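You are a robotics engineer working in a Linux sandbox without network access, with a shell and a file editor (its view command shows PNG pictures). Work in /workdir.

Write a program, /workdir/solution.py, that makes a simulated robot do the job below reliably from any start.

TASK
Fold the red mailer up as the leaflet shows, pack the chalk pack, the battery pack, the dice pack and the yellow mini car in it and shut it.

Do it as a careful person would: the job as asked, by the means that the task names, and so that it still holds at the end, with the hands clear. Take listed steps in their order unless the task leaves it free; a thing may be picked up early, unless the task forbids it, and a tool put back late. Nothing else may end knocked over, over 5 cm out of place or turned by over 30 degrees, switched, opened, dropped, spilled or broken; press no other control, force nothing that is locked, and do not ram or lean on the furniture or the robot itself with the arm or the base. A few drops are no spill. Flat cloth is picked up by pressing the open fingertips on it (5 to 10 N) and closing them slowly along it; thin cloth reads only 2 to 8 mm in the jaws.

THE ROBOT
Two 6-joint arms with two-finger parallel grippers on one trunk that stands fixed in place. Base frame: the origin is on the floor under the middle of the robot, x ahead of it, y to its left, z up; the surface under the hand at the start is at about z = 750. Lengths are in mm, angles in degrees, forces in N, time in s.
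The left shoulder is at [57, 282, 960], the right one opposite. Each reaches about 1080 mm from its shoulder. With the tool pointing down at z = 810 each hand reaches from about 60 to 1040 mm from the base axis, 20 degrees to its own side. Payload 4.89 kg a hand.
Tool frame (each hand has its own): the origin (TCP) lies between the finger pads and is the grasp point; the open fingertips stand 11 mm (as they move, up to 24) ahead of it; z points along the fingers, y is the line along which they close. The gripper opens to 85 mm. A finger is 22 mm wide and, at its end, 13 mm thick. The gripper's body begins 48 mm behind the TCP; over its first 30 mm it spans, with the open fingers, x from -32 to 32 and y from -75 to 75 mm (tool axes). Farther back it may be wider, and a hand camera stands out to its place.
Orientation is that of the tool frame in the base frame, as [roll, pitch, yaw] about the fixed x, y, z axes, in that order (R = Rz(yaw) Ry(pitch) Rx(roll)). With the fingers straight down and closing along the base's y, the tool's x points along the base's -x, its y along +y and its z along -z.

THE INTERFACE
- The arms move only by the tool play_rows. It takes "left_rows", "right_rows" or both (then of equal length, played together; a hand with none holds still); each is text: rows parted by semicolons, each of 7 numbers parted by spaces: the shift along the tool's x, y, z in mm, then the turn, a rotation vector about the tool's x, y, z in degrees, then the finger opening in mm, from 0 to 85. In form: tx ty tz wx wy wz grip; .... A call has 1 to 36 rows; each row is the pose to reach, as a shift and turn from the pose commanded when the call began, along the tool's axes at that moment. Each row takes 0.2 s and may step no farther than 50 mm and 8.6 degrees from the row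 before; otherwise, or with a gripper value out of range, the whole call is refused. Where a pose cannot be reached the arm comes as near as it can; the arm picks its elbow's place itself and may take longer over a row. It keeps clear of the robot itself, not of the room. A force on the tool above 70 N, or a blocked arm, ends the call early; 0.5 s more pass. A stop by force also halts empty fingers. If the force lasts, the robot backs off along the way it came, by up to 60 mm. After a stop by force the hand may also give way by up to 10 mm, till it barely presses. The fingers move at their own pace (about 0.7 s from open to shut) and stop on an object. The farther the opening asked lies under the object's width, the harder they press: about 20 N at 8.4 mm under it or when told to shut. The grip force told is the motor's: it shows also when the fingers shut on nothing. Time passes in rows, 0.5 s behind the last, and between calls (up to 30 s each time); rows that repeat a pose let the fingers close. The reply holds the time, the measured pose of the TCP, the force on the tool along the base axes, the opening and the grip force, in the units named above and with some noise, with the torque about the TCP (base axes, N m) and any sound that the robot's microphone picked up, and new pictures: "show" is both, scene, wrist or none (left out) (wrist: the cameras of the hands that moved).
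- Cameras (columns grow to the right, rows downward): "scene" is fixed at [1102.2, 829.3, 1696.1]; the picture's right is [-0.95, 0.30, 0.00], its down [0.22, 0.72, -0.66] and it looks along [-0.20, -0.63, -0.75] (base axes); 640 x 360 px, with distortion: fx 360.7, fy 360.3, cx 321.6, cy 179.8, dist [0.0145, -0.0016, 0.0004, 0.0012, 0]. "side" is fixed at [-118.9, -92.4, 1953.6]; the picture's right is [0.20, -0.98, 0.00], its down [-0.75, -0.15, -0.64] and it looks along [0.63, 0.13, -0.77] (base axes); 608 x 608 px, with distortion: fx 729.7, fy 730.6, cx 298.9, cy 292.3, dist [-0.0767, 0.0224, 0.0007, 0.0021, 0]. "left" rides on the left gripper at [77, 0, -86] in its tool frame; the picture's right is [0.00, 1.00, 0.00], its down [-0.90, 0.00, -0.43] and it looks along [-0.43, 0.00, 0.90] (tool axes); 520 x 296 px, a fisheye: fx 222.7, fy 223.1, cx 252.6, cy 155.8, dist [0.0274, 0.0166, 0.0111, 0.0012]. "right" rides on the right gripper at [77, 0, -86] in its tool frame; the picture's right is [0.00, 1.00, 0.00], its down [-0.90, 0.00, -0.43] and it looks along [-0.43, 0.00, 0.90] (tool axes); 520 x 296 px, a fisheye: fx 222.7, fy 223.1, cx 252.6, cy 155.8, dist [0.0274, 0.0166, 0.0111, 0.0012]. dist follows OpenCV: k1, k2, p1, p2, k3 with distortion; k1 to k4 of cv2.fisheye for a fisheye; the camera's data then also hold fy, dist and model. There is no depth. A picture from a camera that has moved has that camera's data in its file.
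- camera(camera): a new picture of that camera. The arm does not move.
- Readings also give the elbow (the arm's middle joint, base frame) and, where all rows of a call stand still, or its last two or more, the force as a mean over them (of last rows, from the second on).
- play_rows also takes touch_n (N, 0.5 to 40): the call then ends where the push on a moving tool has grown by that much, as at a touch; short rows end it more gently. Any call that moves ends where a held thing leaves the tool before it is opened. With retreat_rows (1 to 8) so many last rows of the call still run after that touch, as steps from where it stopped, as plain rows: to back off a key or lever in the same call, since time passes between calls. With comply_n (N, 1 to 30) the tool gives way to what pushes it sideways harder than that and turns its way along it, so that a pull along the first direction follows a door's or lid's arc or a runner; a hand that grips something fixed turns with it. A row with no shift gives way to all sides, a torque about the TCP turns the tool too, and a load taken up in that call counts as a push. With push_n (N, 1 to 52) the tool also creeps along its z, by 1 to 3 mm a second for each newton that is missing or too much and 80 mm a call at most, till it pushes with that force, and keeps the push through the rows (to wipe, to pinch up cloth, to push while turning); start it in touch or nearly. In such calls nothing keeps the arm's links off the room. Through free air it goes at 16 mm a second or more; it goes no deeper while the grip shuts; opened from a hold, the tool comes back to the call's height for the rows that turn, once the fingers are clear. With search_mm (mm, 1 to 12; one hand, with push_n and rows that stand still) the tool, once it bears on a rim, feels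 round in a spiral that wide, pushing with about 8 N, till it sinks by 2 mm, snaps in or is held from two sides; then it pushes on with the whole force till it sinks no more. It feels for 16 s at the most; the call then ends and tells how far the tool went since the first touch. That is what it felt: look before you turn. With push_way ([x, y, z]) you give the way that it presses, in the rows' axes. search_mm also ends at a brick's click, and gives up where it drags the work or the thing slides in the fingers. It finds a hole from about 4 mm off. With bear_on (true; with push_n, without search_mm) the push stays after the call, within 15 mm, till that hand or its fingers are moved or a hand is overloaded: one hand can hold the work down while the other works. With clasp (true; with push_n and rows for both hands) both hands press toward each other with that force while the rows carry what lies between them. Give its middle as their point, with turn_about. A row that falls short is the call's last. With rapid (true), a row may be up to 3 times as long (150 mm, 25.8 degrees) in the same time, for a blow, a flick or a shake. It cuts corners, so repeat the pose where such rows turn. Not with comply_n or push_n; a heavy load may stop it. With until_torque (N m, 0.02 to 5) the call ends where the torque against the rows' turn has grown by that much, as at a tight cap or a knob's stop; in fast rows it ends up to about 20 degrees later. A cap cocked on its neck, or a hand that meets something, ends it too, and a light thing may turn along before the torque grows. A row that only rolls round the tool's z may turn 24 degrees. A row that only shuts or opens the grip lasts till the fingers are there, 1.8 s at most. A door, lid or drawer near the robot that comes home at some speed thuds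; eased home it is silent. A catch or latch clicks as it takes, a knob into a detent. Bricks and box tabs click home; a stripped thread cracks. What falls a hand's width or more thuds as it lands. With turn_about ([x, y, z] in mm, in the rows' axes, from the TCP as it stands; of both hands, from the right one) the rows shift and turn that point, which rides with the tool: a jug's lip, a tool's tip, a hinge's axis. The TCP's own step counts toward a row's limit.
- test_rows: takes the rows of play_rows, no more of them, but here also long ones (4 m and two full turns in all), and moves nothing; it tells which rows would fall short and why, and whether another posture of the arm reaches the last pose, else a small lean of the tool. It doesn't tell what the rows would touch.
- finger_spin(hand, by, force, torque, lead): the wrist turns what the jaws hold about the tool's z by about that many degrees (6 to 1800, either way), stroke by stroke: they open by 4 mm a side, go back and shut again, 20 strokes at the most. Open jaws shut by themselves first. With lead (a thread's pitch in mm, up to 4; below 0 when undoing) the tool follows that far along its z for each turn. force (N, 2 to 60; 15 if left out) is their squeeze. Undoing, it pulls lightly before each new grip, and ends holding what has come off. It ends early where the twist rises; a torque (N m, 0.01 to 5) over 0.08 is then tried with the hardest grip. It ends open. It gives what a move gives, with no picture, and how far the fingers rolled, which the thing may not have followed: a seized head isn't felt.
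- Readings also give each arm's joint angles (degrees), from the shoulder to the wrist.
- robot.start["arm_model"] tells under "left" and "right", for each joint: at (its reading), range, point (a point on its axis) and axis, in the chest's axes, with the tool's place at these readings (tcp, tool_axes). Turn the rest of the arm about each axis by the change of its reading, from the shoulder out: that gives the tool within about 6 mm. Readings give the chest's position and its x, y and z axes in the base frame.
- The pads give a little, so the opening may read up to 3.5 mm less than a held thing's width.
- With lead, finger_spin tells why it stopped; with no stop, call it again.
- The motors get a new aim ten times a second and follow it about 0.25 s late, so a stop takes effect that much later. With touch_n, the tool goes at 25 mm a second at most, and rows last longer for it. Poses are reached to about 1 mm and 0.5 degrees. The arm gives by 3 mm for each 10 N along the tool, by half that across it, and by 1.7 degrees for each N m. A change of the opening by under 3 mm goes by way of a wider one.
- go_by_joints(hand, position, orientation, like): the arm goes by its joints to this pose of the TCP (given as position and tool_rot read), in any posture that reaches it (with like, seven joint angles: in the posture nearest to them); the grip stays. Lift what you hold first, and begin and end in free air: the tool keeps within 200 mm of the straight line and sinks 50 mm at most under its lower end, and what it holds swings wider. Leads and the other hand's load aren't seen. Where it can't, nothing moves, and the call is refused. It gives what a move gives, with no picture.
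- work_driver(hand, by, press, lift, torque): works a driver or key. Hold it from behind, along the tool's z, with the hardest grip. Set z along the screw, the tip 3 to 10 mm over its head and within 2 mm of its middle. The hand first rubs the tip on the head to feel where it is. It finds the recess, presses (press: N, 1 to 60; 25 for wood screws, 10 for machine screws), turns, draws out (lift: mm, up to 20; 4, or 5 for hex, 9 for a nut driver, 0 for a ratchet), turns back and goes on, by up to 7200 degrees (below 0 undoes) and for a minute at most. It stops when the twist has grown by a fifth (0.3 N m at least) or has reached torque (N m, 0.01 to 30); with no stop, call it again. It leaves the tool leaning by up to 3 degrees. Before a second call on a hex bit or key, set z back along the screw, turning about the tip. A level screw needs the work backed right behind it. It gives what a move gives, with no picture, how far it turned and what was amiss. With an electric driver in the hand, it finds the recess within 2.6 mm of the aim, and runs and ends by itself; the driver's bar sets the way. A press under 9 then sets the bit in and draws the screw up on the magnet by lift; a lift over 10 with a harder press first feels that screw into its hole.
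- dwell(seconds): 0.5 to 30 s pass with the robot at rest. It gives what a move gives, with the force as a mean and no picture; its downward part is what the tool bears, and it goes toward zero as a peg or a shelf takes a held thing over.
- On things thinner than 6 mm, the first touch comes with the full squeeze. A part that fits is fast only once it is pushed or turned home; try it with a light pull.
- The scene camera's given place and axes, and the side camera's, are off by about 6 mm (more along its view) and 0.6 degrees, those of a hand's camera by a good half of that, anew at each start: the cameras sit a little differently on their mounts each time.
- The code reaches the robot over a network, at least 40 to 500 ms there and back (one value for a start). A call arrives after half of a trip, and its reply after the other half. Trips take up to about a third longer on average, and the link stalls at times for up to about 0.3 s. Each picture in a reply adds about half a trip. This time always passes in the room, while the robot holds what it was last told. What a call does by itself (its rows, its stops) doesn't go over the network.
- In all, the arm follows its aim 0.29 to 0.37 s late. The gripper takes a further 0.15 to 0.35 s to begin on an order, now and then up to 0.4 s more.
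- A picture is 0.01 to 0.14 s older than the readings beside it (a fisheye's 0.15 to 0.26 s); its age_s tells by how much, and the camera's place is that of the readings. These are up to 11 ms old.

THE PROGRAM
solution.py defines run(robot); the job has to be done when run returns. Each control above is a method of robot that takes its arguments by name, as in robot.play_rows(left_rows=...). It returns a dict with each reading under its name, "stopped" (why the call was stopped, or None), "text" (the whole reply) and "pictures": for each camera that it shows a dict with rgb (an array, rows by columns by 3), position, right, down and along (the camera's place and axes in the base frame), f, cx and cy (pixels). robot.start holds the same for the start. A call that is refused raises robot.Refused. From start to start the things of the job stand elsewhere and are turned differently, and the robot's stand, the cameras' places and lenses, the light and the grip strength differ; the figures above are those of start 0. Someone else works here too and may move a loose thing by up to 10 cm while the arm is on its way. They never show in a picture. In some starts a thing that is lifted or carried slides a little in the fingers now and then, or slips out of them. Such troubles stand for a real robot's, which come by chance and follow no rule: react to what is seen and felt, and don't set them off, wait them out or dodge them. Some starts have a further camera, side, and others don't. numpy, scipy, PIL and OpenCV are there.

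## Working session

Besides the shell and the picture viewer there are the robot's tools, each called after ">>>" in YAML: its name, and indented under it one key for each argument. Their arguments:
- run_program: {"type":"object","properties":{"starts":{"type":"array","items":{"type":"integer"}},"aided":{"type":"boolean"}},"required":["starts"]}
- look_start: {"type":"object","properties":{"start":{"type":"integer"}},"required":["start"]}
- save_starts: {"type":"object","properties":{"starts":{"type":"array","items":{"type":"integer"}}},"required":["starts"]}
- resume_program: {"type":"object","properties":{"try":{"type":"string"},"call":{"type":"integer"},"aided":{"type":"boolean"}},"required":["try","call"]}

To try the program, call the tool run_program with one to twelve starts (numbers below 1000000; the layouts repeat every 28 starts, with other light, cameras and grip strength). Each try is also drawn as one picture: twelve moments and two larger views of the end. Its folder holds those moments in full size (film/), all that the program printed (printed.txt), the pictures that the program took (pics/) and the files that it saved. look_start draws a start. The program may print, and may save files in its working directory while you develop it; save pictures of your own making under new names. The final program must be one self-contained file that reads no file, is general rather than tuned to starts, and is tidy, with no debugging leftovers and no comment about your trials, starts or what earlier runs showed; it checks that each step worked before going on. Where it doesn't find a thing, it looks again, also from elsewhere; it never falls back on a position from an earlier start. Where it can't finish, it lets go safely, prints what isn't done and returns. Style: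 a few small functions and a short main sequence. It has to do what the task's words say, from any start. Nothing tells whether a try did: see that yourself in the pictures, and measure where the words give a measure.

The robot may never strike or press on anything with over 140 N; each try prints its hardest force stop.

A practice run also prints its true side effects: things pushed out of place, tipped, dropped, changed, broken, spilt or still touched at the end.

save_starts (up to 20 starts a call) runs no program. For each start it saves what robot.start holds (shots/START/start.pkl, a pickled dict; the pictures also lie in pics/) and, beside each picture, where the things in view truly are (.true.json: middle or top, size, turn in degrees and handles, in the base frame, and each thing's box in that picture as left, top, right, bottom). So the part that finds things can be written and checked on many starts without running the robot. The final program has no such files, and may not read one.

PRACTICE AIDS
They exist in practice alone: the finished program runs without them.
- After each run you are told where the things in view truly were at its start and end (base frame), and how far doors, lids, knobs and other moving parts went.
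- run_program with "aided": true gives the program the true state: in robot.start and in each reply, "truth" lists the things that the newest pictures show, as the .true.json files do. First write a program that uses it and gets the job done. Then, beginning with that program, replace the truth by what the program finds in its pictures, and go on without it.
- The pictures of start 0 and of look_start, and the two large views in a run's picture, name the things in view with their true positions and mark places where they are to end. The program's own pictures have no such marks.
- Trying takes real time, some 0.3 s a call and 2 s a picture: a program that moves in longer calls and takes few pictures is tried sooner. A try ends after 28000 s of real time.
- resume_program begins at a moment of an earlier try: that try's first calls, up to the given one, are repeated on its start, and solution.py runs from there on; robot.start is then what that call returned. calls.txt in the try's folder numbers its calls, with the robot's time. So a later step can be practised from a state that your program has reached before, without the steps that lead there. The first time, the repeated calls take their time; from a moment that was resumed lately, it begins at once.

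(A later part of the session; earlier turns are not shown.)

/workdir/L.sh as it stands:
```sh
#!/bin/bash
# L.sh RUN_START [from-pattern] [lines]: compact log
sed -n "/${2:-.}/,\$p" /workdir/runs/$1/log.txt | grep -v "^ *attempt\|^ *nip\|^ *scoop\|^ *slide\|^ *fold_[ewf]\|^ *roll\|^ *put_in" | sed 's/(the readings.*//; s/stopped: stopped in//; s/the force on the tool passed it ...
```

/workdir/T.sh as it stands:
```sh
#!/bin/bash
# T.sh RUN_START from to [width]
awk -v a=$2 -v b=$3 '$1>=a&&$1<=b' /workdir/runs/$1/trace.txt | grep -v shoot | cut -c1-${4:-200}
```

```bash
cd /workdir; for s in 98 86 114; do echo == $s; ./L.sh 062_start$s "" 260 170 | grep -v "move_mailer #\|search #\|snap\|veto" | head -64; done
```

```text
== 98
MOVE c25 t68
 drag #8 c39 [335. 444. -82.] .98 ERR [ 0.4 -0.5 -0.1] TRUE 
 drag #9 c47 [333. 456. -81.] .97 ERR [ 1. -0.9 -0.3] TRUE 
  TROUBLE the mailer has moved
 survey #10 c54 [333. 456. -81.] .98 ERR [ 1. -1. -0.3] TRUE 
MOVE c54 t132
  TROUBLE there is no room for it
 survey #11 c60 [333. 456. -81.] .98 ERR [ 1. -1.1 -0.3] TRUE 
MOVE c60 t143
 drag #13 c74 [330. 461. -81.] .97 ERR [ 0.1 -0.2 0.2] TRUE 
 drag #14 c82 [347. 485. -81.] .97 ERR [ 0.6 -0.4 -0.3] TRUE 
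  TROUBLE the mailer has moved
 survey #15 c89 [347. 484. -81.] .98 ERR [ 0.6 -0.6 -0.3] TRUE 
MOVE c89 t195
 drag #17 c103 [345. 506. -81.] .97 ERR [ 0.4 -0.8 0.3] TRUE 
 drag #18 c111 [363. 516. -81.] .96 ERR [ 0.9 -1. 0.5] TRUE 
 drag #19 c119 [388. 520. -81.] .96 ERR [ 0.4 -1.2 0.5] TRUE 
 drag #20 c127 [402. 522. -81.] .97 ERR [-0.2 -1.1 0.4] TRUE 
  to [401.8 521.9 -80.6]
 survey #21 c133 [402. 522. -81.] .98 ERR [-0.1 -1.1 0.4] TRUE 
RAISE THE FRONT WALL way 98 left c133 t268
  TROUBLE no clear way for the right hand c134
 survey #22 c140 [402. 522. -81.] .97 fw=2 ERR [-0. -1.1 0.4] TRUE 
RAISE THE FRONT WALL way 98 left c140 t293
  TROUBLE no clear way for the right hand c140
 survey #23 c146 [402. 522. -81.] .98 fw=3 ERR [ 0.1 -1.1 0.4] TRUE 
RAISE THE FRONT WALL way 98 left c146 t320
  TROUBLE no clear way for the right hand c147
 survey #24 c153 [402. 522. -81.] .98 fw=3 ERR [ 0.1 -1.1 0.4] TRUE 
MOVE c153 t348
 drag #26 c166 [407. 521. -81.] .95 ERR [ 0.1 -0.7 0.3] TRUE 
 drag #27 c174 [411. 522. -81.] .96 ERR [ 1.4 -0.1 0.3] TRUE 
  to [411.4 521.9 -80.7]
 survey #28 c180 [411. 522. -81.] .98 fw=3 ERR [ 1. -0.3 0.3] TRUE 
RAISE THE FRONT WALL way 94 left c180 t391
  TROUBLE the left arm was  row 2 (right hand):  70 N 
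 survey #31 c210 [412. 522. -81.] .98 fw=3 ERR [-0.3 -1.5 0.8] TRUE 
RAISE THE FRONT WALL way 94 left c210 t451
  TROUBLE the left hand fell short c236
 survey #34 c242 [414. 523. -82.] .98 fw=3 ERR [-0.4 0.5 1. ] TRUE 
RAISE THE FRONT WALL way 90 left c242 t516
 survey #39 c293 [418. 521. -84.] .98 fw=47 ERR [ 0.7 0.9 -0. ] TRUE fw=48
MOVE c293 t608
  TROUBLE there is no room for it
 survey #40 c299 [417. 520. -84.] .97 ERR [ 0.4 0.2 -0.1] TRUE 
MOVE c299 t628
 survey #42 c316 [ 418. 480. -114.] .97 ERR [ 0. -0.8 0. ] TRUE 
 survey #44 c333 [ 450. 585. -166.] .97 ERR [ 0.3 -1.3 0.5] TRUE 
  TROUBLE the left arm was  row 4 (left hand): the arm was blocked (hand on something outside); the commanded pose is now the measured one
 survey #46 c353 [451. 387. 68.] .91 ERR [ 0.4 -0.9 -0. ] tilt 1 TRUE 
MOVE c353 t781
  to [471.4 427.1 -12. ]
 survey #48 c372 [472. 427. -12.] .97 ERR [-0.5 -0.2 0. ] TRUE 
FOLD THE BACK WALL way 30 left c372 t851
 fold_back #52 c407 [473. 426. -11.] .77 bw=18 l=11 ERR [ 0. 0. -0.3] TRUE bw=18 l=11
 survey #53 c420 [473. 425. -11.] .95 bw=94 l=-18 rbe=-44 lbe=-44 ERR [ 0.8 -0. -0.1] TRUE bw=94 l=-18 rbe=-42 lbe=-42
FOLD THE FRONT WALL way 13 right c420 t960
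 survey #56 c446 [473. 427. -13.] .92 fw=91 rfe=-25 lfe=-30 ERR [ 1.1 -0.1 0.2] TRUE fw=92 rfe=-28 lfe=-28
MOVE c446 t1034
  to [413.1 486.9 -72.8]
 survey #58 c465 [414. 487. -73.] .96 ERR [ 0.7 -0.3 0.3] TRUE 
FOLD THE RIGHT EARS way 1 right c465 t1104
 survey #62 c500 [414. 487. -73.] .95 rfe=88 rbe=85 fw=84 bw=86 ERR [ 1. -1.4 0.4] TRUE fw=86 bw=86 rfe=86 rbe=85
FOLD THE LEFT EARS way 4 left c500 t1176
== 86
RAISE THE FRONT WALL way 96 left c23 t58
 survey #12 c87 [329. 570. -89.] .97 fw=47 ERR [0.5 1.2 0.1] TRUE fw=48
MOVE c87 t181
  TROUBLE there is no room for it
 survey #13 c93 [330. 570. -89.] .97 ERR [ 0.5 0.8 -0. ] TRUE 
MOVE c93 t204
 survey #15 c111 [509. 569. -69.] .97 ERR [ 1. 1.4 -0.2] TRUE 
 survey #17 c129 [490. 470. -39.] .96 ERR [-0.2 -0.1 -0.3] TRUE 
  to [449.5 429.8 -19. ]
 survey #19 c147 [450. 430. -19.] .97 ERR [-0.4 0.1 -0.1] TRUE 
FOLD THE BACK WALL way 20 left c147 t351
 fold_back #23 c182 [450. 431. -19.] .82 bw=17 l=11 ERR [-0.5 0.2 0. ] TRUE bw=16 l=13
 survey #24 c196 [449. 430. -19.] .94 bw=93 l=-16 rbe=-45 lbe=-45 ERR [ 0.2 1.6 -0.8] TRUE bw=94 l=-17 lbe=-43
FOLD THE FRONT WALL way 15 right c196 t464
  TROUBLE the left hand fell short c204
 survey #26 c211 [449. 428. -19.] .94 fw=46 ERR [-0. 0.4 -0.7] TRUE fw=46
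FOLD THE FRONT WALL way 15 right c211 t494
  TROUBLE the left hand fell short c219
 survey #28 c225 [449. 428. -19.] .96 fw=46 ERR [-0.1 0.1 -0.6] TRUE fw=46
FOLD THE FRONT WALL way 15 right c225 t523
  TROUBLE the left hand fell short c233
 survey #30 c239 [449. 428. -19.] .95 fw=46 ERR [-0.1 -0.1 -0.6] TRUE fw=46
MOVE c239 t552
 survey #32 c257 [449. 528. 21.] .95 ERR [ 0.6 -0.1 0.2] TRUE 
  to [388.9 427.9  61.4]
 survey #34 c275 [389. 428. 62.] .89 fw=45 ERR [ 0.6 1.1 -0.5] TRUE fw=45
FOLD THE FRONT WALL way 4 left c275 t660
 survey #37 c304 [388. 428. 62.] .88 fw=95 rfe=-37 lfe=-40 ERR [ 0.7 1. -0.9] TRUE fw=95 rfe=-40 lfe=-40
FOLD THE RIGHT EARS way 4 left c304 t750
 survey #41 c341 [384. 430. 65.] .91 rfe=93 rbe=89 fw=81 bw=86 ERR [-0.2 0.8 -0.1] TRUE fw=81 bw=86 rfe=94 rbe=87
MOVE c341 t840
  to [643.8 329.8 -75.1]
 survey #43 c361 [644. 335. -75.] .94 ERR [ 0.1 0.9 -0.2] TRUE fw=90
FOLD THE LEFT EARS way 4 left c361 t923
 survey #47 c398 [644. 335. -75.] .96 lfe=89 lbe=83 fw=74 bw=86 ERR [ 0.7 1.5 -0. ] TRUE fw=88 bw=87 lfe=90 lbe=87
ROLL THE LEFT SIDE WALL way 4 left c398 t995
   heard: click, click
 survey #53 c458 [644. 333. -75.] .91 fw=85 low=86 lwt=94 liw=91 ERR [ 0.7 0.5 -0. ] TRUE fw=88 low=90 lwt=92 liw=88
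ROLL THE RIGHT SIDE WALL way 1 right c458 t1100
   heard: click, click
 survey #59 c518 [645. 333. -75.] .91 fw=87 row=88 rwt=94 riw=88 ERR [ 1.1 -0.6 0.1] TRUE fw=88 row=90 rwt=93 riw=87
MOVE c518 t1208
  to [ 345.1  353.4 -104.9]
 survey #61 c536 [ 346. 353. -105.] .91 ERR [1. 0.4 0.2] TRUE 
FOLD THE RIGHT LID WING way 1 right c536 t1284
 survey #64 c567 [ 348. 353. -105.] .93 rlw=95 l=-20 ERR [0.5 0. 0.2] TRUE l=-19 rlw=97
FOLD THE LEFT LID WING way 0 left c567 t1351
  TROUBLE the right hand fell short c590
 survey #67 c597 [ 352. 352. -105.] .93 llw=96 l=-20 ERR [1.7 0.4 0.3] TRUE l=-19 llw=97
MOVE c597 t1451
  to [471.7 452.4 -84.7]
 survey #69 c615 [471. 451. -85.] .90 ERR [ 1.5 1.3 -0.7] TRUE 
CREASE THE TUCK FLAP way 4 left c615 t1521
 fold_tuck #71 c629 [472. 450. -84.] .87 l=-20 ERR [ 1.6 -0.2 -0.4] TRUE l=-19
 survey #72 c645 [471. 450. -85.] .88 tf=58 l=-21 ERR [ 1.3 -0.3 -0.5] TRUE l=-19 tf=59
PACK THE CHALK PACK way 1 left c650 t1590
  TROUBLE the mailer has moved c674
 survey #79 c681 [468. 480. -81.] .90 ERR [ 0.1 0.1 -0.2] TRUE 
PACK THE CHALK PACK way 1 left c686 t1652
  TROUBLE the mailer has moved c712
 survey #87 c718 [469. 501. -78.] .89 ERR [ 0.8 -0.1 -0.5] TRUE 
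PACK THE CHALK PACK way 1 left c723 t1719
  TROUBLE the mailer has moved c751
 survey #95 c757 [469. 518. -74.] .91 ERR [ 1.1 0.6 -0.1] TRUE 
== 114
RAISE THE FRONT WALL way 96 left c21 t50
 survey #12 c88 [327. 570. -88.] .97 fw=46 ERR [-1.5 2. -0.4] TRUE fw=47
MOVE c88 t192
  TROUBLE there is no room for it
 survey #13 c94 [327. 570. -88.] .97 ERR [-1.5 1.6 -0.4] TRUE 
MOVE c94 t215
 survey #15 c112 [487. 550. -79.] .97 ERR [-0.6 0.9 0.4] TRUE 
 survey #17 c130 [487. 510. -58.] .98 ERR [-0.7 1. -0.5] TRUE 
 survey #19 c147 [487. 490. -39.] .97 ERR [-0.7 0.3 0.2] TRUE 
  to [447.5 429.6 -18.4]
 survey #21 c165 [447. 434. -19.] .98 ERR [-1.7 1.2 0.1] TRUE 
FOLD THE BACK WALL way 20 left c165 t398
 fold_back #25 c200 [446. 434. -19.] .80 bw=19 l=11 ERR [-2.6 0.1 0.1] TRUE bw=16 l=14
 survey #26 c214 [447. 434. -19.] .94 bw=93 l=-16 rbe=-46 lbe=-46 ERR [-1.3 1.6 0.2] TRUE bw=94 l=-18 lbe=-43
FOLD THE FRONT WALL way 15 right c214 t521
  TROUBLE the left hand fell short c222
 survey #28 c228 [447. 433. -19.] .94 fw=45 ERR [-1.1 1.2 0.2] TRUE fw=46
FOLD THE FRONT WALL way 15 right c228 t551
  TROUBLE the left hand fell short c236
 survey #30 c242 [447. 433. -19.] .93 fw=45 ERR [-1.2 1. 0.2] TRUE fw=46
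FOLD THE FRONT WALL way 15 right c242 t582
  TROUBLE the left hand fell short c250
 survey #32 c256 [447. 433. -19.] .94 fw=45 ERR [-1. 0.8 0.2] TRUE fw=46
MOVE c256 t611
 survey #34 c274 [446. 533. 21.] .95 ERR [-0.6 0.5 0.3] TRUE 
  to [387.  412.8  61.2]
 survey #36 c294 [388. 417. 61.] .94 fw=44 ERR [-1.6 1.8 0.1] TRUE fw=45 bw=86
FOLD THE FRONT WALL way 4 left c294 t731
 survey #39 c323 [388. 416. 62.] .87 fw=95 rfe=-37 lfe=-40 ERR [-0.4 2. -0.4] TRUE fw=95 bw=86 rfe=-39 lfe=-39
FOLD THE RIGHT EARS way 0 left c323 t824
 survey #43 c360 [383. 416. 64.] .92 rfe=94 rbe=90 fw=82 bw=85 ERR [-1.5 1.5 0.3] TRUE fw=82 bw=86 rfe=93 rbe=88
MOVE c360 t920
  to [623.5 336.5 -75.7]
 survey #45 c380 [625. 342. -75.] .91 ERR [-0. 1.6 -0.2] TRUE fw=90
FOLD THE LEFT EARS way 0 left c380 t1005
 survey #49 c415 [625. 342. -75.] .93 lfe=88 lbe=83 fw=73 bw=86 ERR [-0.1 1.9 -0. ] TRUE fw=88 bw=87 lfe=89 lbe=87
ROLL THE LEFT SIDE WALL way 4 left c415 t1077
   heard: click, click
 survey #55 c477 [625. 341. -75.] .90 fw=85 low=86 lwt=97 liw=88 ERR [-0.3 1.1 0.3] TRUE fw=87 low=90 lwt=90 liw=90
ROLL THE RIGHT SIDE WALL way 1 right c477 t1190
   heard: click, click
 survey #61 c539 [626. 340. -75.] .87 fw=85 row=88 rwt=93 riw=88 ERR [ 0.2 -0.7 0.3] TRUE fw=87 row=90 rwt=87 riw=93
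MOVE c539 t1307
  to [346.2 360.3 -74.7]
 survey #63 c558 [346. 361. -75.] .91 ERR [1. 0.5 0.4] TRUE 
FOLD THE RIGHT LID WING way 1 right c558 t1390
 survey #66 c587 [347. 363. -75.] .92 rlw=94 l=-19 ERR [-1.1 1.2 0.4] TRUE l=-20 rlw=94
FOLD THE LEFT LID WING way 0 left c587 t1460
  TROUBLE the right hand fell short c610
 survey #69 c618 [350. 364. -74.] .96 llw=97 l=-21 ERR [-0.3 0.4 0.7] TRUE l=-20 llw=95
MOVE c618 t1553
  to [449.7 424.4 -44.3]
 survey #71 c636 [450. 425. -44.] .83 ERR [-0.6 0.1 -0.2] TRUE 
CREASE THE TUCK FLAP way 4 left c636 t1623
 fold_tuck #73 c650 [452. 425. -44.] .82 l=-21 tf=2 ERR [1. 0.1 0.1] TRUE l=-19
 survey #74 c666 [451. 426. -44.] .81 tf=57 l=-21 ERR [0.3 1.6 0.8] TRUE l=-19 tf=59
PACK THE CHALK PACK way 1 left c671 t1692
 survey #81 c703 [451. 426. -44.] .80 ERR [-0.4 1.9 0.5] TRUE 
PACK THE BATTERY PACK way 1 left c710 t1763
 survey #89 c741 [450. 426. -44.] .81 ERR [-0.6 2.1 0.6] TRUE 
PACK THE DICE PACK way 1 left c745 t1827
 survey #96 c776 [450. 426. -44.] .81 ERR [-0.7 2. 0.5] TRUE 
PACK THE YELLOW MINI CAR way 1 left c783 t1893
 survey #105 c815 [450. 426. -44.] .81 ERR [-0.8 1.8 0.5] TRUE 
```

```bash
cd /workdir; ./T.sh 062_start86 196 211 260; echo; ./T.sh 062_start126 333 352 260; echo; ./T.sh 062_start98 180 242 230
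```

```text
197 474 attempt:1728 *L [ 68. 17.4 142.6] F[-0.9 -0.1 -0.2] g0.1 R [ 12.4 -145.5 326.2] F[ 0.6 1.1 -0.2] g85.1 
202 482 attempt:1731 *L [68.9 16. 25.9] F[-0.4 -0.3 -0.1] g0.1 R [ 12. -144.6 326.2] F[ 0.5 -0.2 -0.6] g85.1 left hand out of reach, approached as far as the arm can: row 3 (row 3: the arm would meet the other arm; short by 13.0 mm and 0.0 degrees)
203 483 attempt:1739 *L [69.6 15.3 43.2] F[ 0. -0.4 0.2] g0.1 R [ 12. -144.6 326.2] F[-0.1 0.4 1.3] g85.1 
204 485 attempt:1740 *L [ 70. 18.3 141.4] F[-0.2 -1. -0.5] g0.1 R [ 12. -144.5 326.1] F[-0.5 0. -0.2] g85.1 
205 490 go_to_first:1078 *L [-98. 4.2 362.6] F[ 0.1 -1. -0.1] g85.0 R [ 12.1 -144.7 326.2] F[-0.2 -0.2 0.4] g85.1 
206 491 go_to_first:1078 *L [-100.3 5.3 360.8] F[-1.4 0.4 -0.1] g85.0 R [ 12. -144.6 326.1] F[ 0.1 -0.2 -0.6] g85.1 
207 493 go_to_first:1078 L [-100.4 5.2 360.7] F[0.5 0.5 0. ] g85.0 *R [ 13.3 -147.4 325.2] F[0.4 0.1 0.2] g85.1 

334 683 attempt:1728 *L [ 70.9 17.2 144.4] F[ 0.3 -0.8 -0.4] g0.0 R [ 1.7 -147.4 328.4] F[-0.4 -0.4 -0.3] g85.0 
339 692 attempt:1731 *L [70.1 16.4 11.9] F[ 0. 0.3 -0.2] g0.0 R [ 1.6 -146.7 328.3] F[-0.3 0.5 0. ] g85.0 left hand out of reach, approached as far as the arm can: row 3 (row 3: the arm would meet the other arm; short by 4.0 mm and 0.0 degrees)
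340 693 attempt:1732 *L [69.4 18.5 12.9] F[0.2 0.5 0. ] g0.0 R [ 1.5 -146.7 328.4] F[-1.3 -0.3 -0.3] g85.0 
341 694 bear_down:524 *L [69.2 18.3 11.7] F[ 0.1 -0.9 0.1] g0.0 R [ 1.6 -146.7 328.3] F[-0.1 0.4 0.8] g85.0 left hand out of reach, approached as far as the arm can: row 1 (row 1: the arm would meet the robot's body; short by 0.0 mm and 0.0 degrees)
342 695 bear_down:525 *L [69.3 18.5 9.9] F[ 0.1 0.2 -0.1] g0.0 R [ 1.6 -146.7 328.4] F[ 0.6 -0.5 -0.2] g85.0 left hand out of reach, approached as far as the arm can: row 1 (row 1: the arm would meet the robot's body; short by 0.0 mm and 0.0 degrees)
343 696 fold_front:1439 L [69.4 18.5 7.6] F[-2.9 -0.1 15.7] g0.0 *R [ 1.3 -147. 328.5] F[-0.6 0.2 0.3] g85.0 stopped in row 1 (left hand): the arm was blocked (hand on something outside); the commanded pose is now the measured one
344 697 attempt:1739 *L [70.2 19. 16.6] F[-0.4 0.6 0.4] g0.0 R [ 1.6 -146.8 328.4] F[-0.2 0.7 0.2] g85.0 
345 698 attempt:1740 *L [ 68.5 20.9 142.5] F[-0.3 -0.4 0.3] g0.0 R [ 1.6 -146.7 328.3] F[ 0. -0.1 -0.9] g85.0 
346 703 go_to_first:1078 *L [-98.9 16.7 359.9] F[ 0.3 -0.3 0.3] g85.0 R [ 1.6 -146.8 328.4] F[-0. 0.1 -0.9] g85.0 
347 704 go_to_first:1078 *L [-103.6 16.6 359.7] F[-0.7 1.4 0.1] g85.0 R [ 1.6 -146.7 328.3] F[ 0.1 -0.8 -0.6] g85.0 
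348 707 go_to_first:1078 L [-103.6 16.6 359.6] F[ 0. -0.5 0.3] g85.0 *R [ 1.6 -146.7 325. ] F[ 0.1 0.9 -0.1] g85.0 

181 400 attempt:1728 L [ -7.3 -70.4 360.8] F[ 0.5 -0.7 0.6] g85.2 *R [ 19.5 12.1 143.6] F[ 0.8 0.2 -0.2] g0.0 
186 409 attempt:1731 L [ -7.4 -70. 360.8] F[ 0.1 -0.3 -0.7] g85.2 *R [18.9 12.5 12.3] F[ 0.2 0.7 -0.1] g0.0 
187 410 attempt:1732 L [ -7.4 -70. 360.8] F[ 0.1 -0.6 -0.4] g85.2 *R [19. 12.4 12.2] F[-0.4 -0.3 -0.1] g0.0 
188 412 bear_down:524 L [ -6.8 -71.1 361.5] F[-0.4 0.5 -0.1] g85.2 *R [18.9 12.4 6.2] F[ 7.1 -7.8 38. ] g0.0 
189 414 bear_down:525 L [ -6.8 -71. 361.4] F[ 0.2 -0. -0.9] g85.2 *R [18.9 12.4 6.2] F[ 2.6 -2.6 39.2] g0.0 
190 420 nip:1366 *L [-74.5 -82.5 76.8] F[-0. -0.1 0.1] g85.2 R [18.9 12.5 6.2] F[ 3.1 -1.7 39.3] g0.0 
195 424 nip:1369 *L [-74.6 -81.6 15.7] F[-1.9 -0.2 0.1] g85.2 R [19.1 12.6 6.2] F[ 2.5 -3.1 38.8] g0.0 
196 425 nip:1370 *L [-75.6 -78.8 6.1] F[-0.1 -0.1 0.4] g85.2 R [19.1 12.6 6.2] F[ 1.6 -0.8 38.4] g0.0 
197 427 nip:1371 *L [-75. -79.2 1.1] F[ 0.5 -1.1 7.2] g85.2 R [19.1 12.6 6.3] F[ 1.8 -1.4 39.3] g0.0 
198 429 nip:1372 *L [-75.2 -74.2 1.2] F[0.1 0.9 1.8] g85.2 R [19. 12.6 6.3] F[ 1.3 -2. 38.8] g0.0 
199 431 nip:1375 *L [-75.2 -72.2 1.2] F[ -1.4 -12.5 6.5] g85.6 R [19. 12.6 6.3] F[ 2.4 -0.7 38.7] g0.0 
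200 432 nip:1375 *L [-75.3 -71.8 1.2] F[ -1.6 -14.4 5.9] g85.6 R [19. 12.9 6.3] F[ 1.4 -0.6 37.9] g0.0 
201 433 nip:1379 *L [-75.4 -70.4 1.5] F[ 0.5 -0.1 -0.4] g85.1 R [19.1 14.2 8.9] F[0.2 0.4 2.6] g1.8 stopped in row 2 (right hand): the force on the tool passed its limit at 70 N (the readings are from after the stop); the commande
202 436 back_out:547 *L [-75.8 -73.2 169.8] F[ 0.2 -1.3 -0.4] g85.1 R [18.8 14.2 8.1] F[-0.2 0.8 3.6] g0.0 
203 437 attempt:1739 L [-75.8 -73.2 169.6] F[ 0.5 -0.6 0.3] g85.1 *R [22.7 15. 35.2] F[ 0.1 -0.3 0.8] g0.0 
204 439 attempt:1740 L [-75.8 -73.2 169.6] F[ 0.2 -0.7 -0.8] g85.1 *R [ 20. 12.2 142.9] F[ 0.4 0.1 -0.4] g0.0 
205 444 go_to_first:1078 *L [ -7. -72.7 359.1] F[ 0.1 -0.2 -1. ] g85.1 R [ 20. 12.2 142.9] F[-0.1 0.2 -0.6] g0.0 
206 450 go_to_first:1078 L [ -7. -72.7 359.1] F[-1.1 0.1 0.1] g85.1 *R [165.5 -35.1 324.2] F[-1. 0.3 0.4] g85.2 
211 461 attempt:1728 L [ -5.9 -74. 359.1] F[ 0.4 -0.3 -0.8] g85.1 *R [ 21.1 13.1 142.4] F[ 0.4 -0.2 -0.1] g0.0 
216 470 attempt:1731 L [ -5.5 -74.4 359. ] F[0.7 0.2 0. ] g85.1 *R [20.3 13.1 13.4] F[-0.3 1.3 0. ] g0.0 
217 471 attempt:1732 L [ -5.5 -74.4 359. ] F[-0.3 0. 0.4] g85.1 *R [20.4 13.1 13.4] F[0.4 0.4 0.4] g0.0 
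218 474 bear_down:524 L [ -4.5 -75.2 359.7] F[-0.4 -1.2 -0.3] g85.1 *R [20.4 12.9 6.1] F[ 6.8 -6.7 38.5] g0.0 
219 476 bear_down:525 L [ -4.5 -75.2 359.7] F[-0.2 -0.4 -0.5] g85.1 *R [20.3 13. 6.1] F[ 4.7 -4.4 40.1] g0.0 
220 481 nip:1366 *L [-73.7 -82.2 77.7] F[-0.4 -0.6 0.1] g85.1 R [20.3 13. 6.1] F[ 5.9 -4.3 39. ] g0.0 
225 485 nip:1369 *L [-76. -80.5 15.5] F[ 0.4 0. -0.5] g85.1 R [20.6 12.7 6.1] F[ 5.6 -3. 40.5] g0.0 
226 486 nip:1370 *L [-74.4 -79.9 6.5] F[0.6 0.3 1.1] g85.1 R [20.6 12.7 6.1] F[ 4.4 -4.6 40.1] g0.0 
227 488 nip:1371 *L [-75.2 -80.1 1.4] F[0.8 1. 4.5] g85.1 R [20.6 12.7 6.1] F[ 3.7 -2.8 39.6] g0.0 
228 490 nip:1372 *L [-74.7 -76.3 1. ] F[-0.1 1.1 1.5] g85.1 R [20.6 12.7 6.1] F[ 3.5 -3.5 39.8] g0.0 
229 492 nip:1375 *L [-74.5 -72.8 1.4] F[-0.8 -2.9 5.5] g85.7 R [20.5 12.9 6.1] F[ 4.1 -3.5 39.5] g0.0 
230 493 nip:1375 *L [-74.7 -70.5 1.2] F[ -2.3 -11.3 2.7] g85.7 R [20.6 13.5 6. ] F[ 3.4 -2.4 40.4] g0.0 
231 495 nip:1375 *L [-75.1 -69.5 1.1] F[ -4.8 -16. 5.2] g85.7 R [20.6 14. 6. ] F[ 2.8 -1. 39. ] g0.0 
232 497 nip:1379 *L [-73.7 -55. 35.7] F[-0.8 0. 0.3] g85.2 R [20.5 14.7 6. ] F[ 2.5 -0.9 39.3] g0.0 
233 499 nip:1381 *L [-74.1 -95.8 15.5] F[0.5 0.2 0. ] g85.2 R [20.5 14.7 6. ] F[ 3.1 -0.5 39.8] g0.0 left hand out of reach, approached as far as the arm can: row 4 (row 4: the arm would meet the robot's body; short by 5.0 mm and 
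234 502 back_out:547 *L [-74.1 -97.7 178.2] F[ 0.2 -0. 0.4] g85.2 R [20.5 14.7 6. ] F[ 2.8 0.2 39.2] g0.0 
235 503 attempt:1739 L [-74.5 -97.2 177. ] F[0.6 0.6 0.2] g85.2 *R [24.1 13.3 8.3] F[ 0.5 -0.8 1.9] g0.0 
236 505 attempt:1740 L [-74.6 -97.2 176.9] F[-0.5 0.4 0.7] g85.2 *R [ 20.6 12.4 140.9] F[-0.5 -0.8 -0.3] g0.0 
237 510 go_to_first:1078 *L [ -5.5 -70.5 360.2] F[ 1. 0.5 -0.1] g85.2 R [ 20.6 12.4 141.1] F[0.1 0.3 0.1] g0.0 
238 515 go_to_first:1078 L [ -5.5 -70.5 360.1] F[0.5 0.3 0.1] g85.2 *R [166. -31.8 327.7] F[-0.1 -0.1 0.1] g85.3 
```

View /workdir/runs/062_start126/film.png

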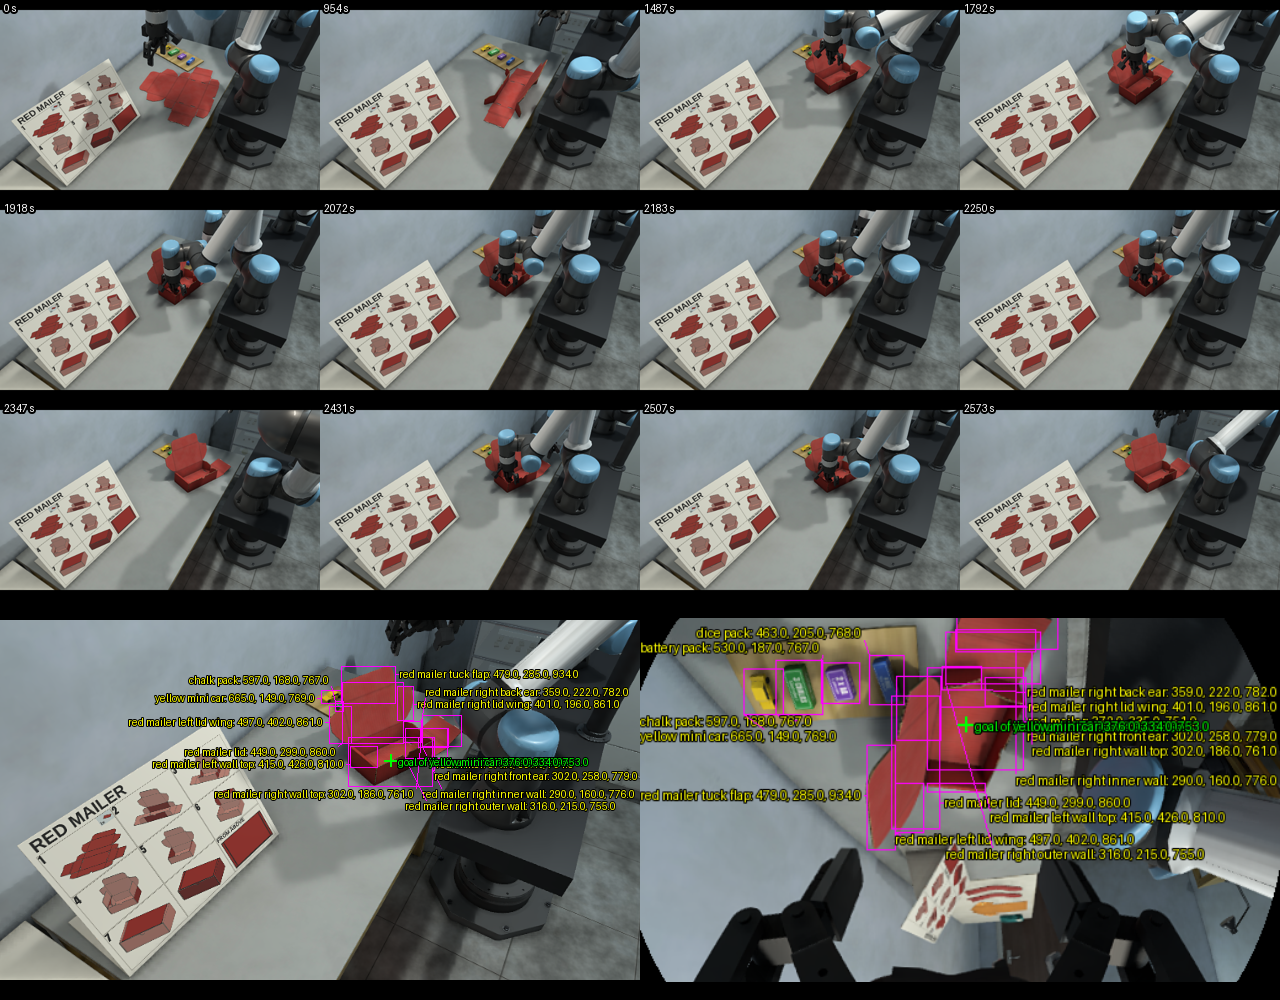

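```bash
cd /workdir; for r in runs/05[89]_start* runs/06[012]_start*; do grep -A12 "^FOLD THE .* EARS" $r/log.txt 2>/dev/null | grep -m6 "survey.*[rl]be=" | sed -E 's/.*\] \.[0-9]+ //; s/ERR.*TRUE/ |/' | tr '\n' ';' | cut -c1-200; echo " $(basename $r)"; done 2>/dev/null | head -70
```

```text
 survey #49 c409 [361. 302. 60.] sh0.92 2s rfe=88 rbe=88 fw=87 bw=90  | fw=87 bw=91 rfe=90 rbe=86; survey #55 c467 [382. 380. 260.] sh0.97 2s lfe=88 lbe=86 fw=86 bw=87  | fw=87 bw=87 lfe=89 lbe=87;
 058_start14
 survey #33 c292 [349. 506. 98.] sh0.87 2s rfe=91 rbe=88 fw=85 bw=93  | fw=85 bw=92 rfe=92 rbe=92; survey #39 c348 [628. 343. -72.] sh0.94 3s lfe=89 lbe=86 fw=74 bw=87  | fw=87 bw=88 lfe=89 lbe=88;
 058_start39
 survey #27 c232 [361. 456. 93.] sh0.90 3s rfe=90 rbe=88 fw=82 bw=90  | fw=81 bw=91 rfe=93 rbe=88;
 058_start40
 survey #29 c244 [361. 473. 78.] sh0.91 2s rfe=93 rbe=88 fw=88 bw=91  | fw=88 bw=92 rfe=90 rbe=95; survey #31 c265 [662. 294. -82.] sh0.97 1s  | rbe=95; survey #35 c301 [664. 295. -82.] sh0.96 3s lfe=
 058_start58
 survey #28 c216 [ 730. 168. -144.] sh0.94 3s rfe=88 rbe=88 fw=86 bw=86  | fw=87 bw=86 rfe=91 rbe=86; survey #34 c268 [ 589. 47. -145.] sh0.94 3s lfe=88 lbe=86 fw=88 bw=86  | fw=88 bw=86 lfe=90 lbe=87
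 059_start16
 survey #24 c199 [ 734. 105. -141.] sh0.96 3s rfe=89 rbe=88 fw=87 bw=85  | fw=87 bw=86 rfe=90 rbe=86; survey #30 c250 [ 695. 66. -121.] sh0.94 3s lfe=88 lbe=85 fw=88 bw=86  | fw=88 bw=86 lfe=89 lbe=87
 059_start20
 survey #24 c186 [ 750. 196. -166.] sh0.94 3s rfe=88 rbe=84 fw=87 bw=84  | fw=87 bw=86 rfe=89 rbe=86; survey #30 c239 [ 650. 176. -126.] sh0.96 3s lfe=88 lbe=85 fw=88 bw=85  | fw=88 bw=86 lfe=89 lbe=8
 059_start24
 survey #24 c195 [ 708. 234. -144.] sh0.95 3s rfe=88 rbe=87 fw=86 bw=87  | fw=87 bw=87 rfe=90 rbe=85; survey #30 c247 [ 611. 133. -134.] sh0.97 2s lfe=88 lbe=85 fw=86 bw=87  | fw=86 bw=88 lfe=90 lbe=8
 059_start26
 survey #33 c264 [ 642. 523. -108.] sh0.94 3s rfe=89 rbe=88 fw=82 bw=86  | fw=83 bw=86 rfe=93 rbe=89; survey #39 c316 [601. 364. -68.] sh0.91 3s lfe=88 lbe=85 fw=83 bw=87  | fw=88 bw=88 lfe=91 lbe=86;
 059_start67
 survey #28 c234 [390. 320. 78.] sh0.94 3s rfe=87 rbe=88 fw=86 bw=87  | fw=87 bw=87 rfe=89 rbe=87; survey #32 c269 [390. 319. 78.] sh0.92 3s lfe=89 lbe=89 fw=86 bw=85  | fw=87 bw=86 lfe=87 lbe=86;
 059_start68
 survey #22 c180 [ 732. 106. -140.] sh0.95 3s rfe=89 rbe=91 fw=85 bw=86  | fw=85 bw=86 rfe=92 rbe=86; survey #28 c236 [ 694. 64. -120.] sh0.91 3s lfe=88 lbe=89 fw=87 bw=86  | fw=87 bw=86 lfe=88 lbe=88
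 060_start48
 survey #22 c175 [ 735. 207. -157.] sh0.93 2s rfe=88 rbe=86 fw=86 bw=84  | fw=86 bw=85 rfe=89 rbe=85; survey #28 c228 [ 657. 186. -127.] sh0.96 2s lfe=88 lbe=86 fw=87 bw=84  | fw=88 bw=85 lfe=89 lbe=8
 060_start52
 survey #24 c193 [ 638. 252. -134.] sh0.93 3s rfe=89 rbe=89 fw=86 bw=86  | fw=86 bw=86 rfe=91 rbe=85; survey #28 c230 [ 638. 252. -134.] sh0.95 3s lfe=88 lbe=83 fw=88 bw=86  | fw=88 bw=87 lfe=88 lbe=8
 061_start101
 survey #25 c209 [ 749. 253. -154.] sh0.92 3s rfe=88 rbe=88 fw=85 bw=84  | fw=86 bw=85 rfe=90 rbe=87; survey #31 c266 [ 630. 133. -133.] sh0.97 3s lfe=89 lbe=85 fw=86 bw=86  | fw=86 bw=87 lfe=91 lbe=8
 061_start26
 survey #34 c283 [ 659. 523. -109.] sh0.95 3s rfe=89 rbe=86 fw=86 bw=87  | fw=87 bw=87 rfe=90 rbe=87; survey #40 c336 [637. 306. -78.] sh0.90 3s lfe=88 lbe=84 fw=79 bw=86  | fw=87 bw=87 lfe=90 lbe=86;
 061_start67
 survey #28 c243 [388. 333. 78.] sh0.94 3s rfe=88 rbe=88 fw=87 bw=87  | fw=88 bw=87 rfe=89 rbe=86; survey #32 c278 [387. 332. 78.] sh0.89 3s lfe=89 lbe=89 fw=87 bw=85  | fw=88 bw=86 lfe=90 lbe=89;
 061_start68
 survey #22 c175 [ 665. 183. -137.] sh0.95 3s rfe=89 rbe=90 fw=86 bw=87  | fw=86 bw=87 rfe=92 rbe=86; survey #28 c228 [ 545. 41. -117.] sh0.95 3s lfe=88 lbe=88 fw=88 bw=84  | fw=88 bw=85 lfe=89 lbe=86
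 061_start85
 survey #26 c218 [ 669. 13. -110.] sh0.94 3s rfe=87 rbe=86 fw=87 bw=84  | fw=87 bw=86 rfe=91 rbe=87; survey #30 c256 [ 670. 14. -110.] sh0.91 2s lfe=88 lbe=87 fw=89 bw=85  | fw=88 bw=88 lfe=89 lbe=86;
 061_start88
 survey #24 c197 [ 756. 218. -109.] sh0.93 3s rfe=88 rbe=83 fw=88 bw=86  | fw=88 bw=86 rfe=89 rbe=84; survey #28 c234 [ 757. 218. -109.] sh0.94 3s lfe=87 lbe=83 fw=91 bw=87  | fw=89 bw=87 lfe=88 lbe=8
 061_start89
 survey #29 c247 [ 783. 119. -150.] sh0.94 3s rfe=89 rbe=85 fw=87 bw=85  | fw=88 bw=86 rfe=88 rbe=87; survey #35 c306 [ 624. 20. -130.] sh0.98 3s lfe=88 lbe=85 fw=88 bw=86  | fw=89 bw=86 lfe=88 lbe=86
 061_start90
 survey #25 c211 [ 742. 182. -172.] sh0.82 3s rfe=88 rbe=88 fw=86 bw=92  | fw=87 bw=93 rfe=90 rbe=-8; survey #27 c230 [ 622. 142. -132.] sh0.86 1s  | bw=84 rbe=-8; survey #31 c268 [ 621. 143. -132.] s
 061_start93
 survey #22 c180 [ 788. 119. -153.] sh0.95 3s rfe=88 rbe=87 fw=85 bw=84  | fw=86 bw=85 rfe=90 rbe=88; survey #28 c236 [ 669. 38. -124.] sh0.97 3s lfe=88 lbe=87 fw=87 bw=85  | fw=87 bw=86 lfe=91 lbe=87
 061_start94
 survey #26 c201 [ 858. 320. -143.] sh0.94 4s rfe=89 rbe=87 fw=87 bw=83  | fw=88 bw=85 rfe=87 rbe=87; survey #32 c254 [819. 140. -93.] sh0.95 3s lfe=89 lbe=88 fw=87 bw=85  | fw=88 bw=86 lfe=90 lbe=87;
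 061_start97
 survey #24 c189 [ 737. 265. -149.] sh0.95 3s rfe=89 rbe=86 fw=86 bw=85  | fw=86 bw=85 rfe=91 rbe=86; survey #30 c242 [ 557. 165. -129.] sh0.97 3s lfe=88 lbe=88 fw=88 bw=86  | fw=88 bw=87 lfe=90 lbe=8
 061_start99
 survey #24 c191 [ 723. 272. -154.] sh0.95 3s rfe=88 rbe=84 fw=87 bw=84  | fw=87 bw=85 rfe=90 rbe=86; survey #30 c243 [ 664. 253. -124.] sh0.96 3s lfe=87 lbe=87 fw=88 bw=85  | fw=88 bw=85 lfe=90 lbe=8
 062_start102
 survey #22 c170 [ 800. 213. -153.] sh0.94 2s rfe=88 rbe=87 fw=86 bw=85  | fw=86 bw=85 rfe=89 rbe=87; survey #28 c224 [ 681. 113. -123.] sh0.96 3s lfe=88 lbe=91 fw=87 bw=86  | fw=87 bw=87 lfe=89 lbe=8
 062_start109
 survey #43 c360 [383. 416. 64.] sh0.92 3s rfe=94 rbe=90 fw=82 bw=85  | fw=82 bw=86 rfe=93 rbe=88; survey #49 c415 [625. 342. -75.] sh0.93 3s lfe=88 lbe=83 fw=73 bw=86  | fw=88 bw=87 lfe=89 lbe=87;
 062_start114
 survey #58 c496 [424. 603. -73.] sh0.91 5s rfe=88 rbe=76 fw=85 bw=86  | fw=87 bw=86 rfe=90 rbe=71; survey #64 c559 [ 364. 343. -113.] sh0.89 3s lfe=85 lbe=87 fw=87 bw=87  | fw=88 bw=88 lfe=88 lbe=87;
 062_start126
 survey #41 c341 [384. 430. 65.] sh0.91 3s rfe=93 rbe=89 fw=81 bw=86  | fw=81 bw=86 rfe=94 rbe=87; survey #47 c398 [644. 335. -75.] sh0.96 3s lfe=89 lbe=83 fw=74 bw=86  | fw=88 bw=87 lfe=90 lbe=87;
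 062_start86
 survey #25 c208 [ 779. 229. -105.] sh0.91 3s rfe=88 rbe=84 fw=88 bw=85  | fw=88 bw=86 rfe=90 rbe=85; survey #29 c244 [ 779. 229. -106.] sh0.91 3s rfe=88 rbe=86 fw=88 bw=84  | fw=88 bw=84 rfe=93 rbe=8
 062_start87
 survey #27 c221 [ 725. 286. -151.] sh0.93 3s rfe=88 rbe=86 fw=85 bw=86  | fw=86 bw=86 rfe=91 rbe=86; survey #31 c256 [ 726. 286. -151.] sh0.92 3s rfe=88 rbe=88 fw=85 bw=85  | fw=86 bw=86 rfe=91 rbe=8
 062_start91
 survey #22 c175 [ 670. 156. -143.] sh0.91 3s rfe=89 rbe=90 fw=87 bw=84  | fw=88 bw=84 rfe=90 rbe=86; survey #28 c228 [ 669. 174. -124.] sh0.95 3s lfe=88 lbe=88 fw=88 bw=84  | fw=88 bw=84 lfe=86 lbe=8
 062_start92
 survey #24 c207 [ 739. 165. -155.] sh0.89 3s rfe=88 rbe=88 fw=85 bw=86  | fw=85 bw=87 rfe=92 rbe=85; survey #30 c262 [ 661. 180. -126.] sh0.93 3s lfe=87 lbe=84 fw=88 bw=85  | fw=88 bw=85 lfe=88 lbe=8
 062_start93
 survey #32 c265 [ 660. 521. -110.] sh0.97 3s rfe=89 rbe=88 fw=85 bw=87  | fw=85 bw=87 rfe=90 rbe=85; survey #38 c318 [638. 302. -80.] sh0.96 3s lfe=88 lbe=87 fw=87 bw=87  | fw=87 bw=88 lfe=90 lbe=87;
 062_start95
 survey #28 c236 [389. 335. 79.] sh0.95 3s rfe=89 rbe=88 fw=86 bw=86  | fw=86 bw=87 rfe=91 rbe=88; survey #32 c272 [389. 335. 79.] sh0.89 3s lfe=90 lbe=89 fw=86 bw=84  | fw=86 bw=86 lfe=90 lbe=86;
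 062_start96
```

```bash
cd /workdir; ./T.sh 062_start126 461 496 200; echo; ./T.sh 062_start98 333 353 250; ./L.sh 062_start98 "board\|BOARD" 20 200
```

```text
462 1039 attempt:1728 *L [-56.7 -11.2 136.6] F[ 0.2 -0.7 0.9] g0.0 R [163.6 -44.9 325. ] F[0.3 0.3 0.4] g85.5 
467 1048 attempt:1731 *L [-55.8 -8.5 7.3] F[-0.4 -0.4 0.9] g0.0 R [164.4 -44.8 325.1] F[ 0.5 -0.2 0.3] g85.5 
468 1048 attempt:1732 *L [-55.9 -8.5 7.6] F[ 0.6 0.6 -1. ] g0.0 R [164.4 -44.8 325. ] F[-0.1 -0.3 -0.1] g85.5 
469 1051 bear_down:524 *L [-56.1 -8.4 2.4] F[ 6.3 -7.3 42. ] g0.0 R [165.1 -45.7 325.7] F[ 0.5 -0.4 -0.4] g85.5 
470 1052 bear_down:525 *L [-56. -8.3 2.4] F[ 2.5 -5. 40.8] g0.0 R [165. -45.7 325.7] F[ 0.8 -0.4 0.3] g85.5 
471 1058 fold_ears:1457 L [-56.1 -8.2 2.4] F[ 2.9 -5.4 39.8] g0.0 *R [ 174.9 -112.2 72.6] F[-0.1 -0.7 -0.6] g0.0 
476 1061 fold_ears:1459 L [-56.2 -7.6 2.4] F[ 2.9 -4.5 40.1] g0.0 *R [ 149.7 -111. 34. ] F[ 0.1 -0.6 0.3] g0.0 
477 1064 fold_ears:1460 L [-56.4 -7.3 2.4] F[ 1.1 -3.5 40.1] g0.0 *R [ 78.3 -28.5 15.3] F[0.8 0.8 0.1] g0.0 
478 1070 fold_ears:1461 L [-56.5 -7.2 2.4] F[ 2.2 -3.6 40.1] g0.0 R [ 78.2 -28.5 15.2] F[ 0.1 0.1 -0.6] g0.0 
479 1073 fold_ears:1463 L [-56.5 -7.2 2.4] F[ 0.4 -3. 39.2] g0.0 *R [178. -28. 90.1] F[ 0.7 -0.5 -0.3] g0.0 
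480 1075 fold_ears:1457 L [-56.7 -6.9 2.2] F[ 2.3 -2.8 39.8] g0.0 *R [176.8 111.6 75.8] F[-0.3 0.4 -0.5] g0.0 
485 1080 fold_ears:1459 L [-56.4 -7.6 2.2] F[ 1.3 -3.3 40.1] g0.0 *R [147.7 112.4 34.6] F[-0.2 -0. 0.2] g0.0 
486 1083 fold_ears:1460 L [-60.7 -7. 2.2] F[-9.4 -0.4 40.6] g0.0 *R [78. 27.2 14.6] F[1.6 0. 0.5] g0.0 
487 1089 fold_ears:1461 L [-60.5 -7.1 2.2] F[-8.7 -1. 39.9] g0.0 R [78. 27.1 14.4] F[ 0.3 -0.1 0.1] g0.0 
488 1092 fold_ears:1463 L [-60.4 -7. 2.2] F[-9. -0.9 40.6] g0.0 *R [181.3 24.3 90. ] F[ 0.2 -0.7 0.2] g0.0 
489 1092 attempt:1739 *L [-59.8 -7.9 14.5] F[-0.6 -1. 0. ] g0.0 R [180.9 25.2 89.7] F[-0.1 0.1 -0.1] g0.0 
490 1094 attempt:1740 *L [-54.2 -11.4 139.5] F[-0.7 -0.9 -0.1] g0.0 R [181.1 25.1 89.8] F[-0.7 0.4 -0.4] g0.0 
491 1099 go_to_first:1078 *L [ 2.6 -72.4 360.9] F[-0.1 -0.3 -0.1] g85.3 R [181. 25.1 89.8] F[-0.1 -0.6 -0.1] g0.0 
492 1104 go_to_first:1078 L [ 2.7 -72.3 360.8] F[ 0.2 -0.5 -0.4] g85.3 *R [161.5 -43.5 326.9] F[0.4 0.3 0. ] g85.3 

334 725 go_to_first:1078 L [120.7 23.6 360.3] F[-0.3 0.2 0.3] g85.2 *R [138.7 316.9 336.7] F[-0.1 0.3 -0.1] g85.4 
335 732 move_mailer:1958 *L [ 14.3 -68.8 143. ] F[ 0. 0.1 -0.6] g45.9 R [138.7 316.7 336.6] F[ 0.4 -0.4 0.8] g85.4 
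336 736 move_mailer:1958 *L [ 25.9 -126.4 76.7] F[ 0.1 0.5 -0.3] g30.3 R [138.7 316.8 336.6] F[ 0.1 -0.3 0.7] g85.4 
341 743 carry:1931 *L [-20.6 -77.4 23.8] F[ 0.7 0.9 -0.8] g30.3 R [138.7 316.4 336.6] F[ 0.5 -0.3 0. ] g85.4 
342 745 carry:1932 *L [-21. -77.2 23.4] F[-0.3 1. 0.5] g3.0 R [138.7 316.4 336.6] F[-0.2 -0.1 0. ] g85.4 
343 753 carry:1935 *L [-30.4 31.3 92.6] F[-1.3 -0.7 -0.1] g3.0 R [138.7 316.4 336.6] F[ 0.5 -0.2 0.4] g85.4 
344 761 carry:1935 *L [-55.7 180.5 92.2] F[-0.2 0. 0. ] g3.0 R [138.7 316.4 336.7] F[-0.5 0.7 -0.6] g85.4 
345 769 carry:1935 *L [-18.4 260.8 93.4] F[-0.7 -0.2 -0.4] g3.0 R [138.6 316.6 336.6] F[-0.1 -0.3 0.1] g85.4 the left wrist leant on something, up to 53 N | stopped in row 30 (left hand): the arm was blocked; the commanded pose is now the measured on
346 771 back_out:544 *L [-20. -76.7 93.3] F[-0.6 0.2 -0.8] g19.0 R [-155.7 19.7 336.6] F[-0.1 0.1 0.5] g85.4 
347 772 back_out:547 *L [-11.7 -85.9 104.5] F[ 0.5 0.1 -0.1] g19.0 R [-155.9 19.8 336.8] F[0.6 0. 0. ] g85.4 the left wrist leant on something, up to 24 N | stopped in row 4 (left hand): the arm was blocked (hand on something outside); the commanded 
348 777 go_to_first:1078 *L [ 23. 130.5 360.2] F[-0.9 0.5 -0.5] g85.0 R [-155.7 19.8 336.6] F[-0.1 -0.1 -0.3] g85.4 the left wrist leant on something, up to 8 N
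349 780 go_to_first:1078 L [ 23. 130.3 360.1] F[-0.5 0.1 0.1] g85.0 *R [-177.2 9.8 325.1] F[0.2 0.2 0.1] g85.4 
```

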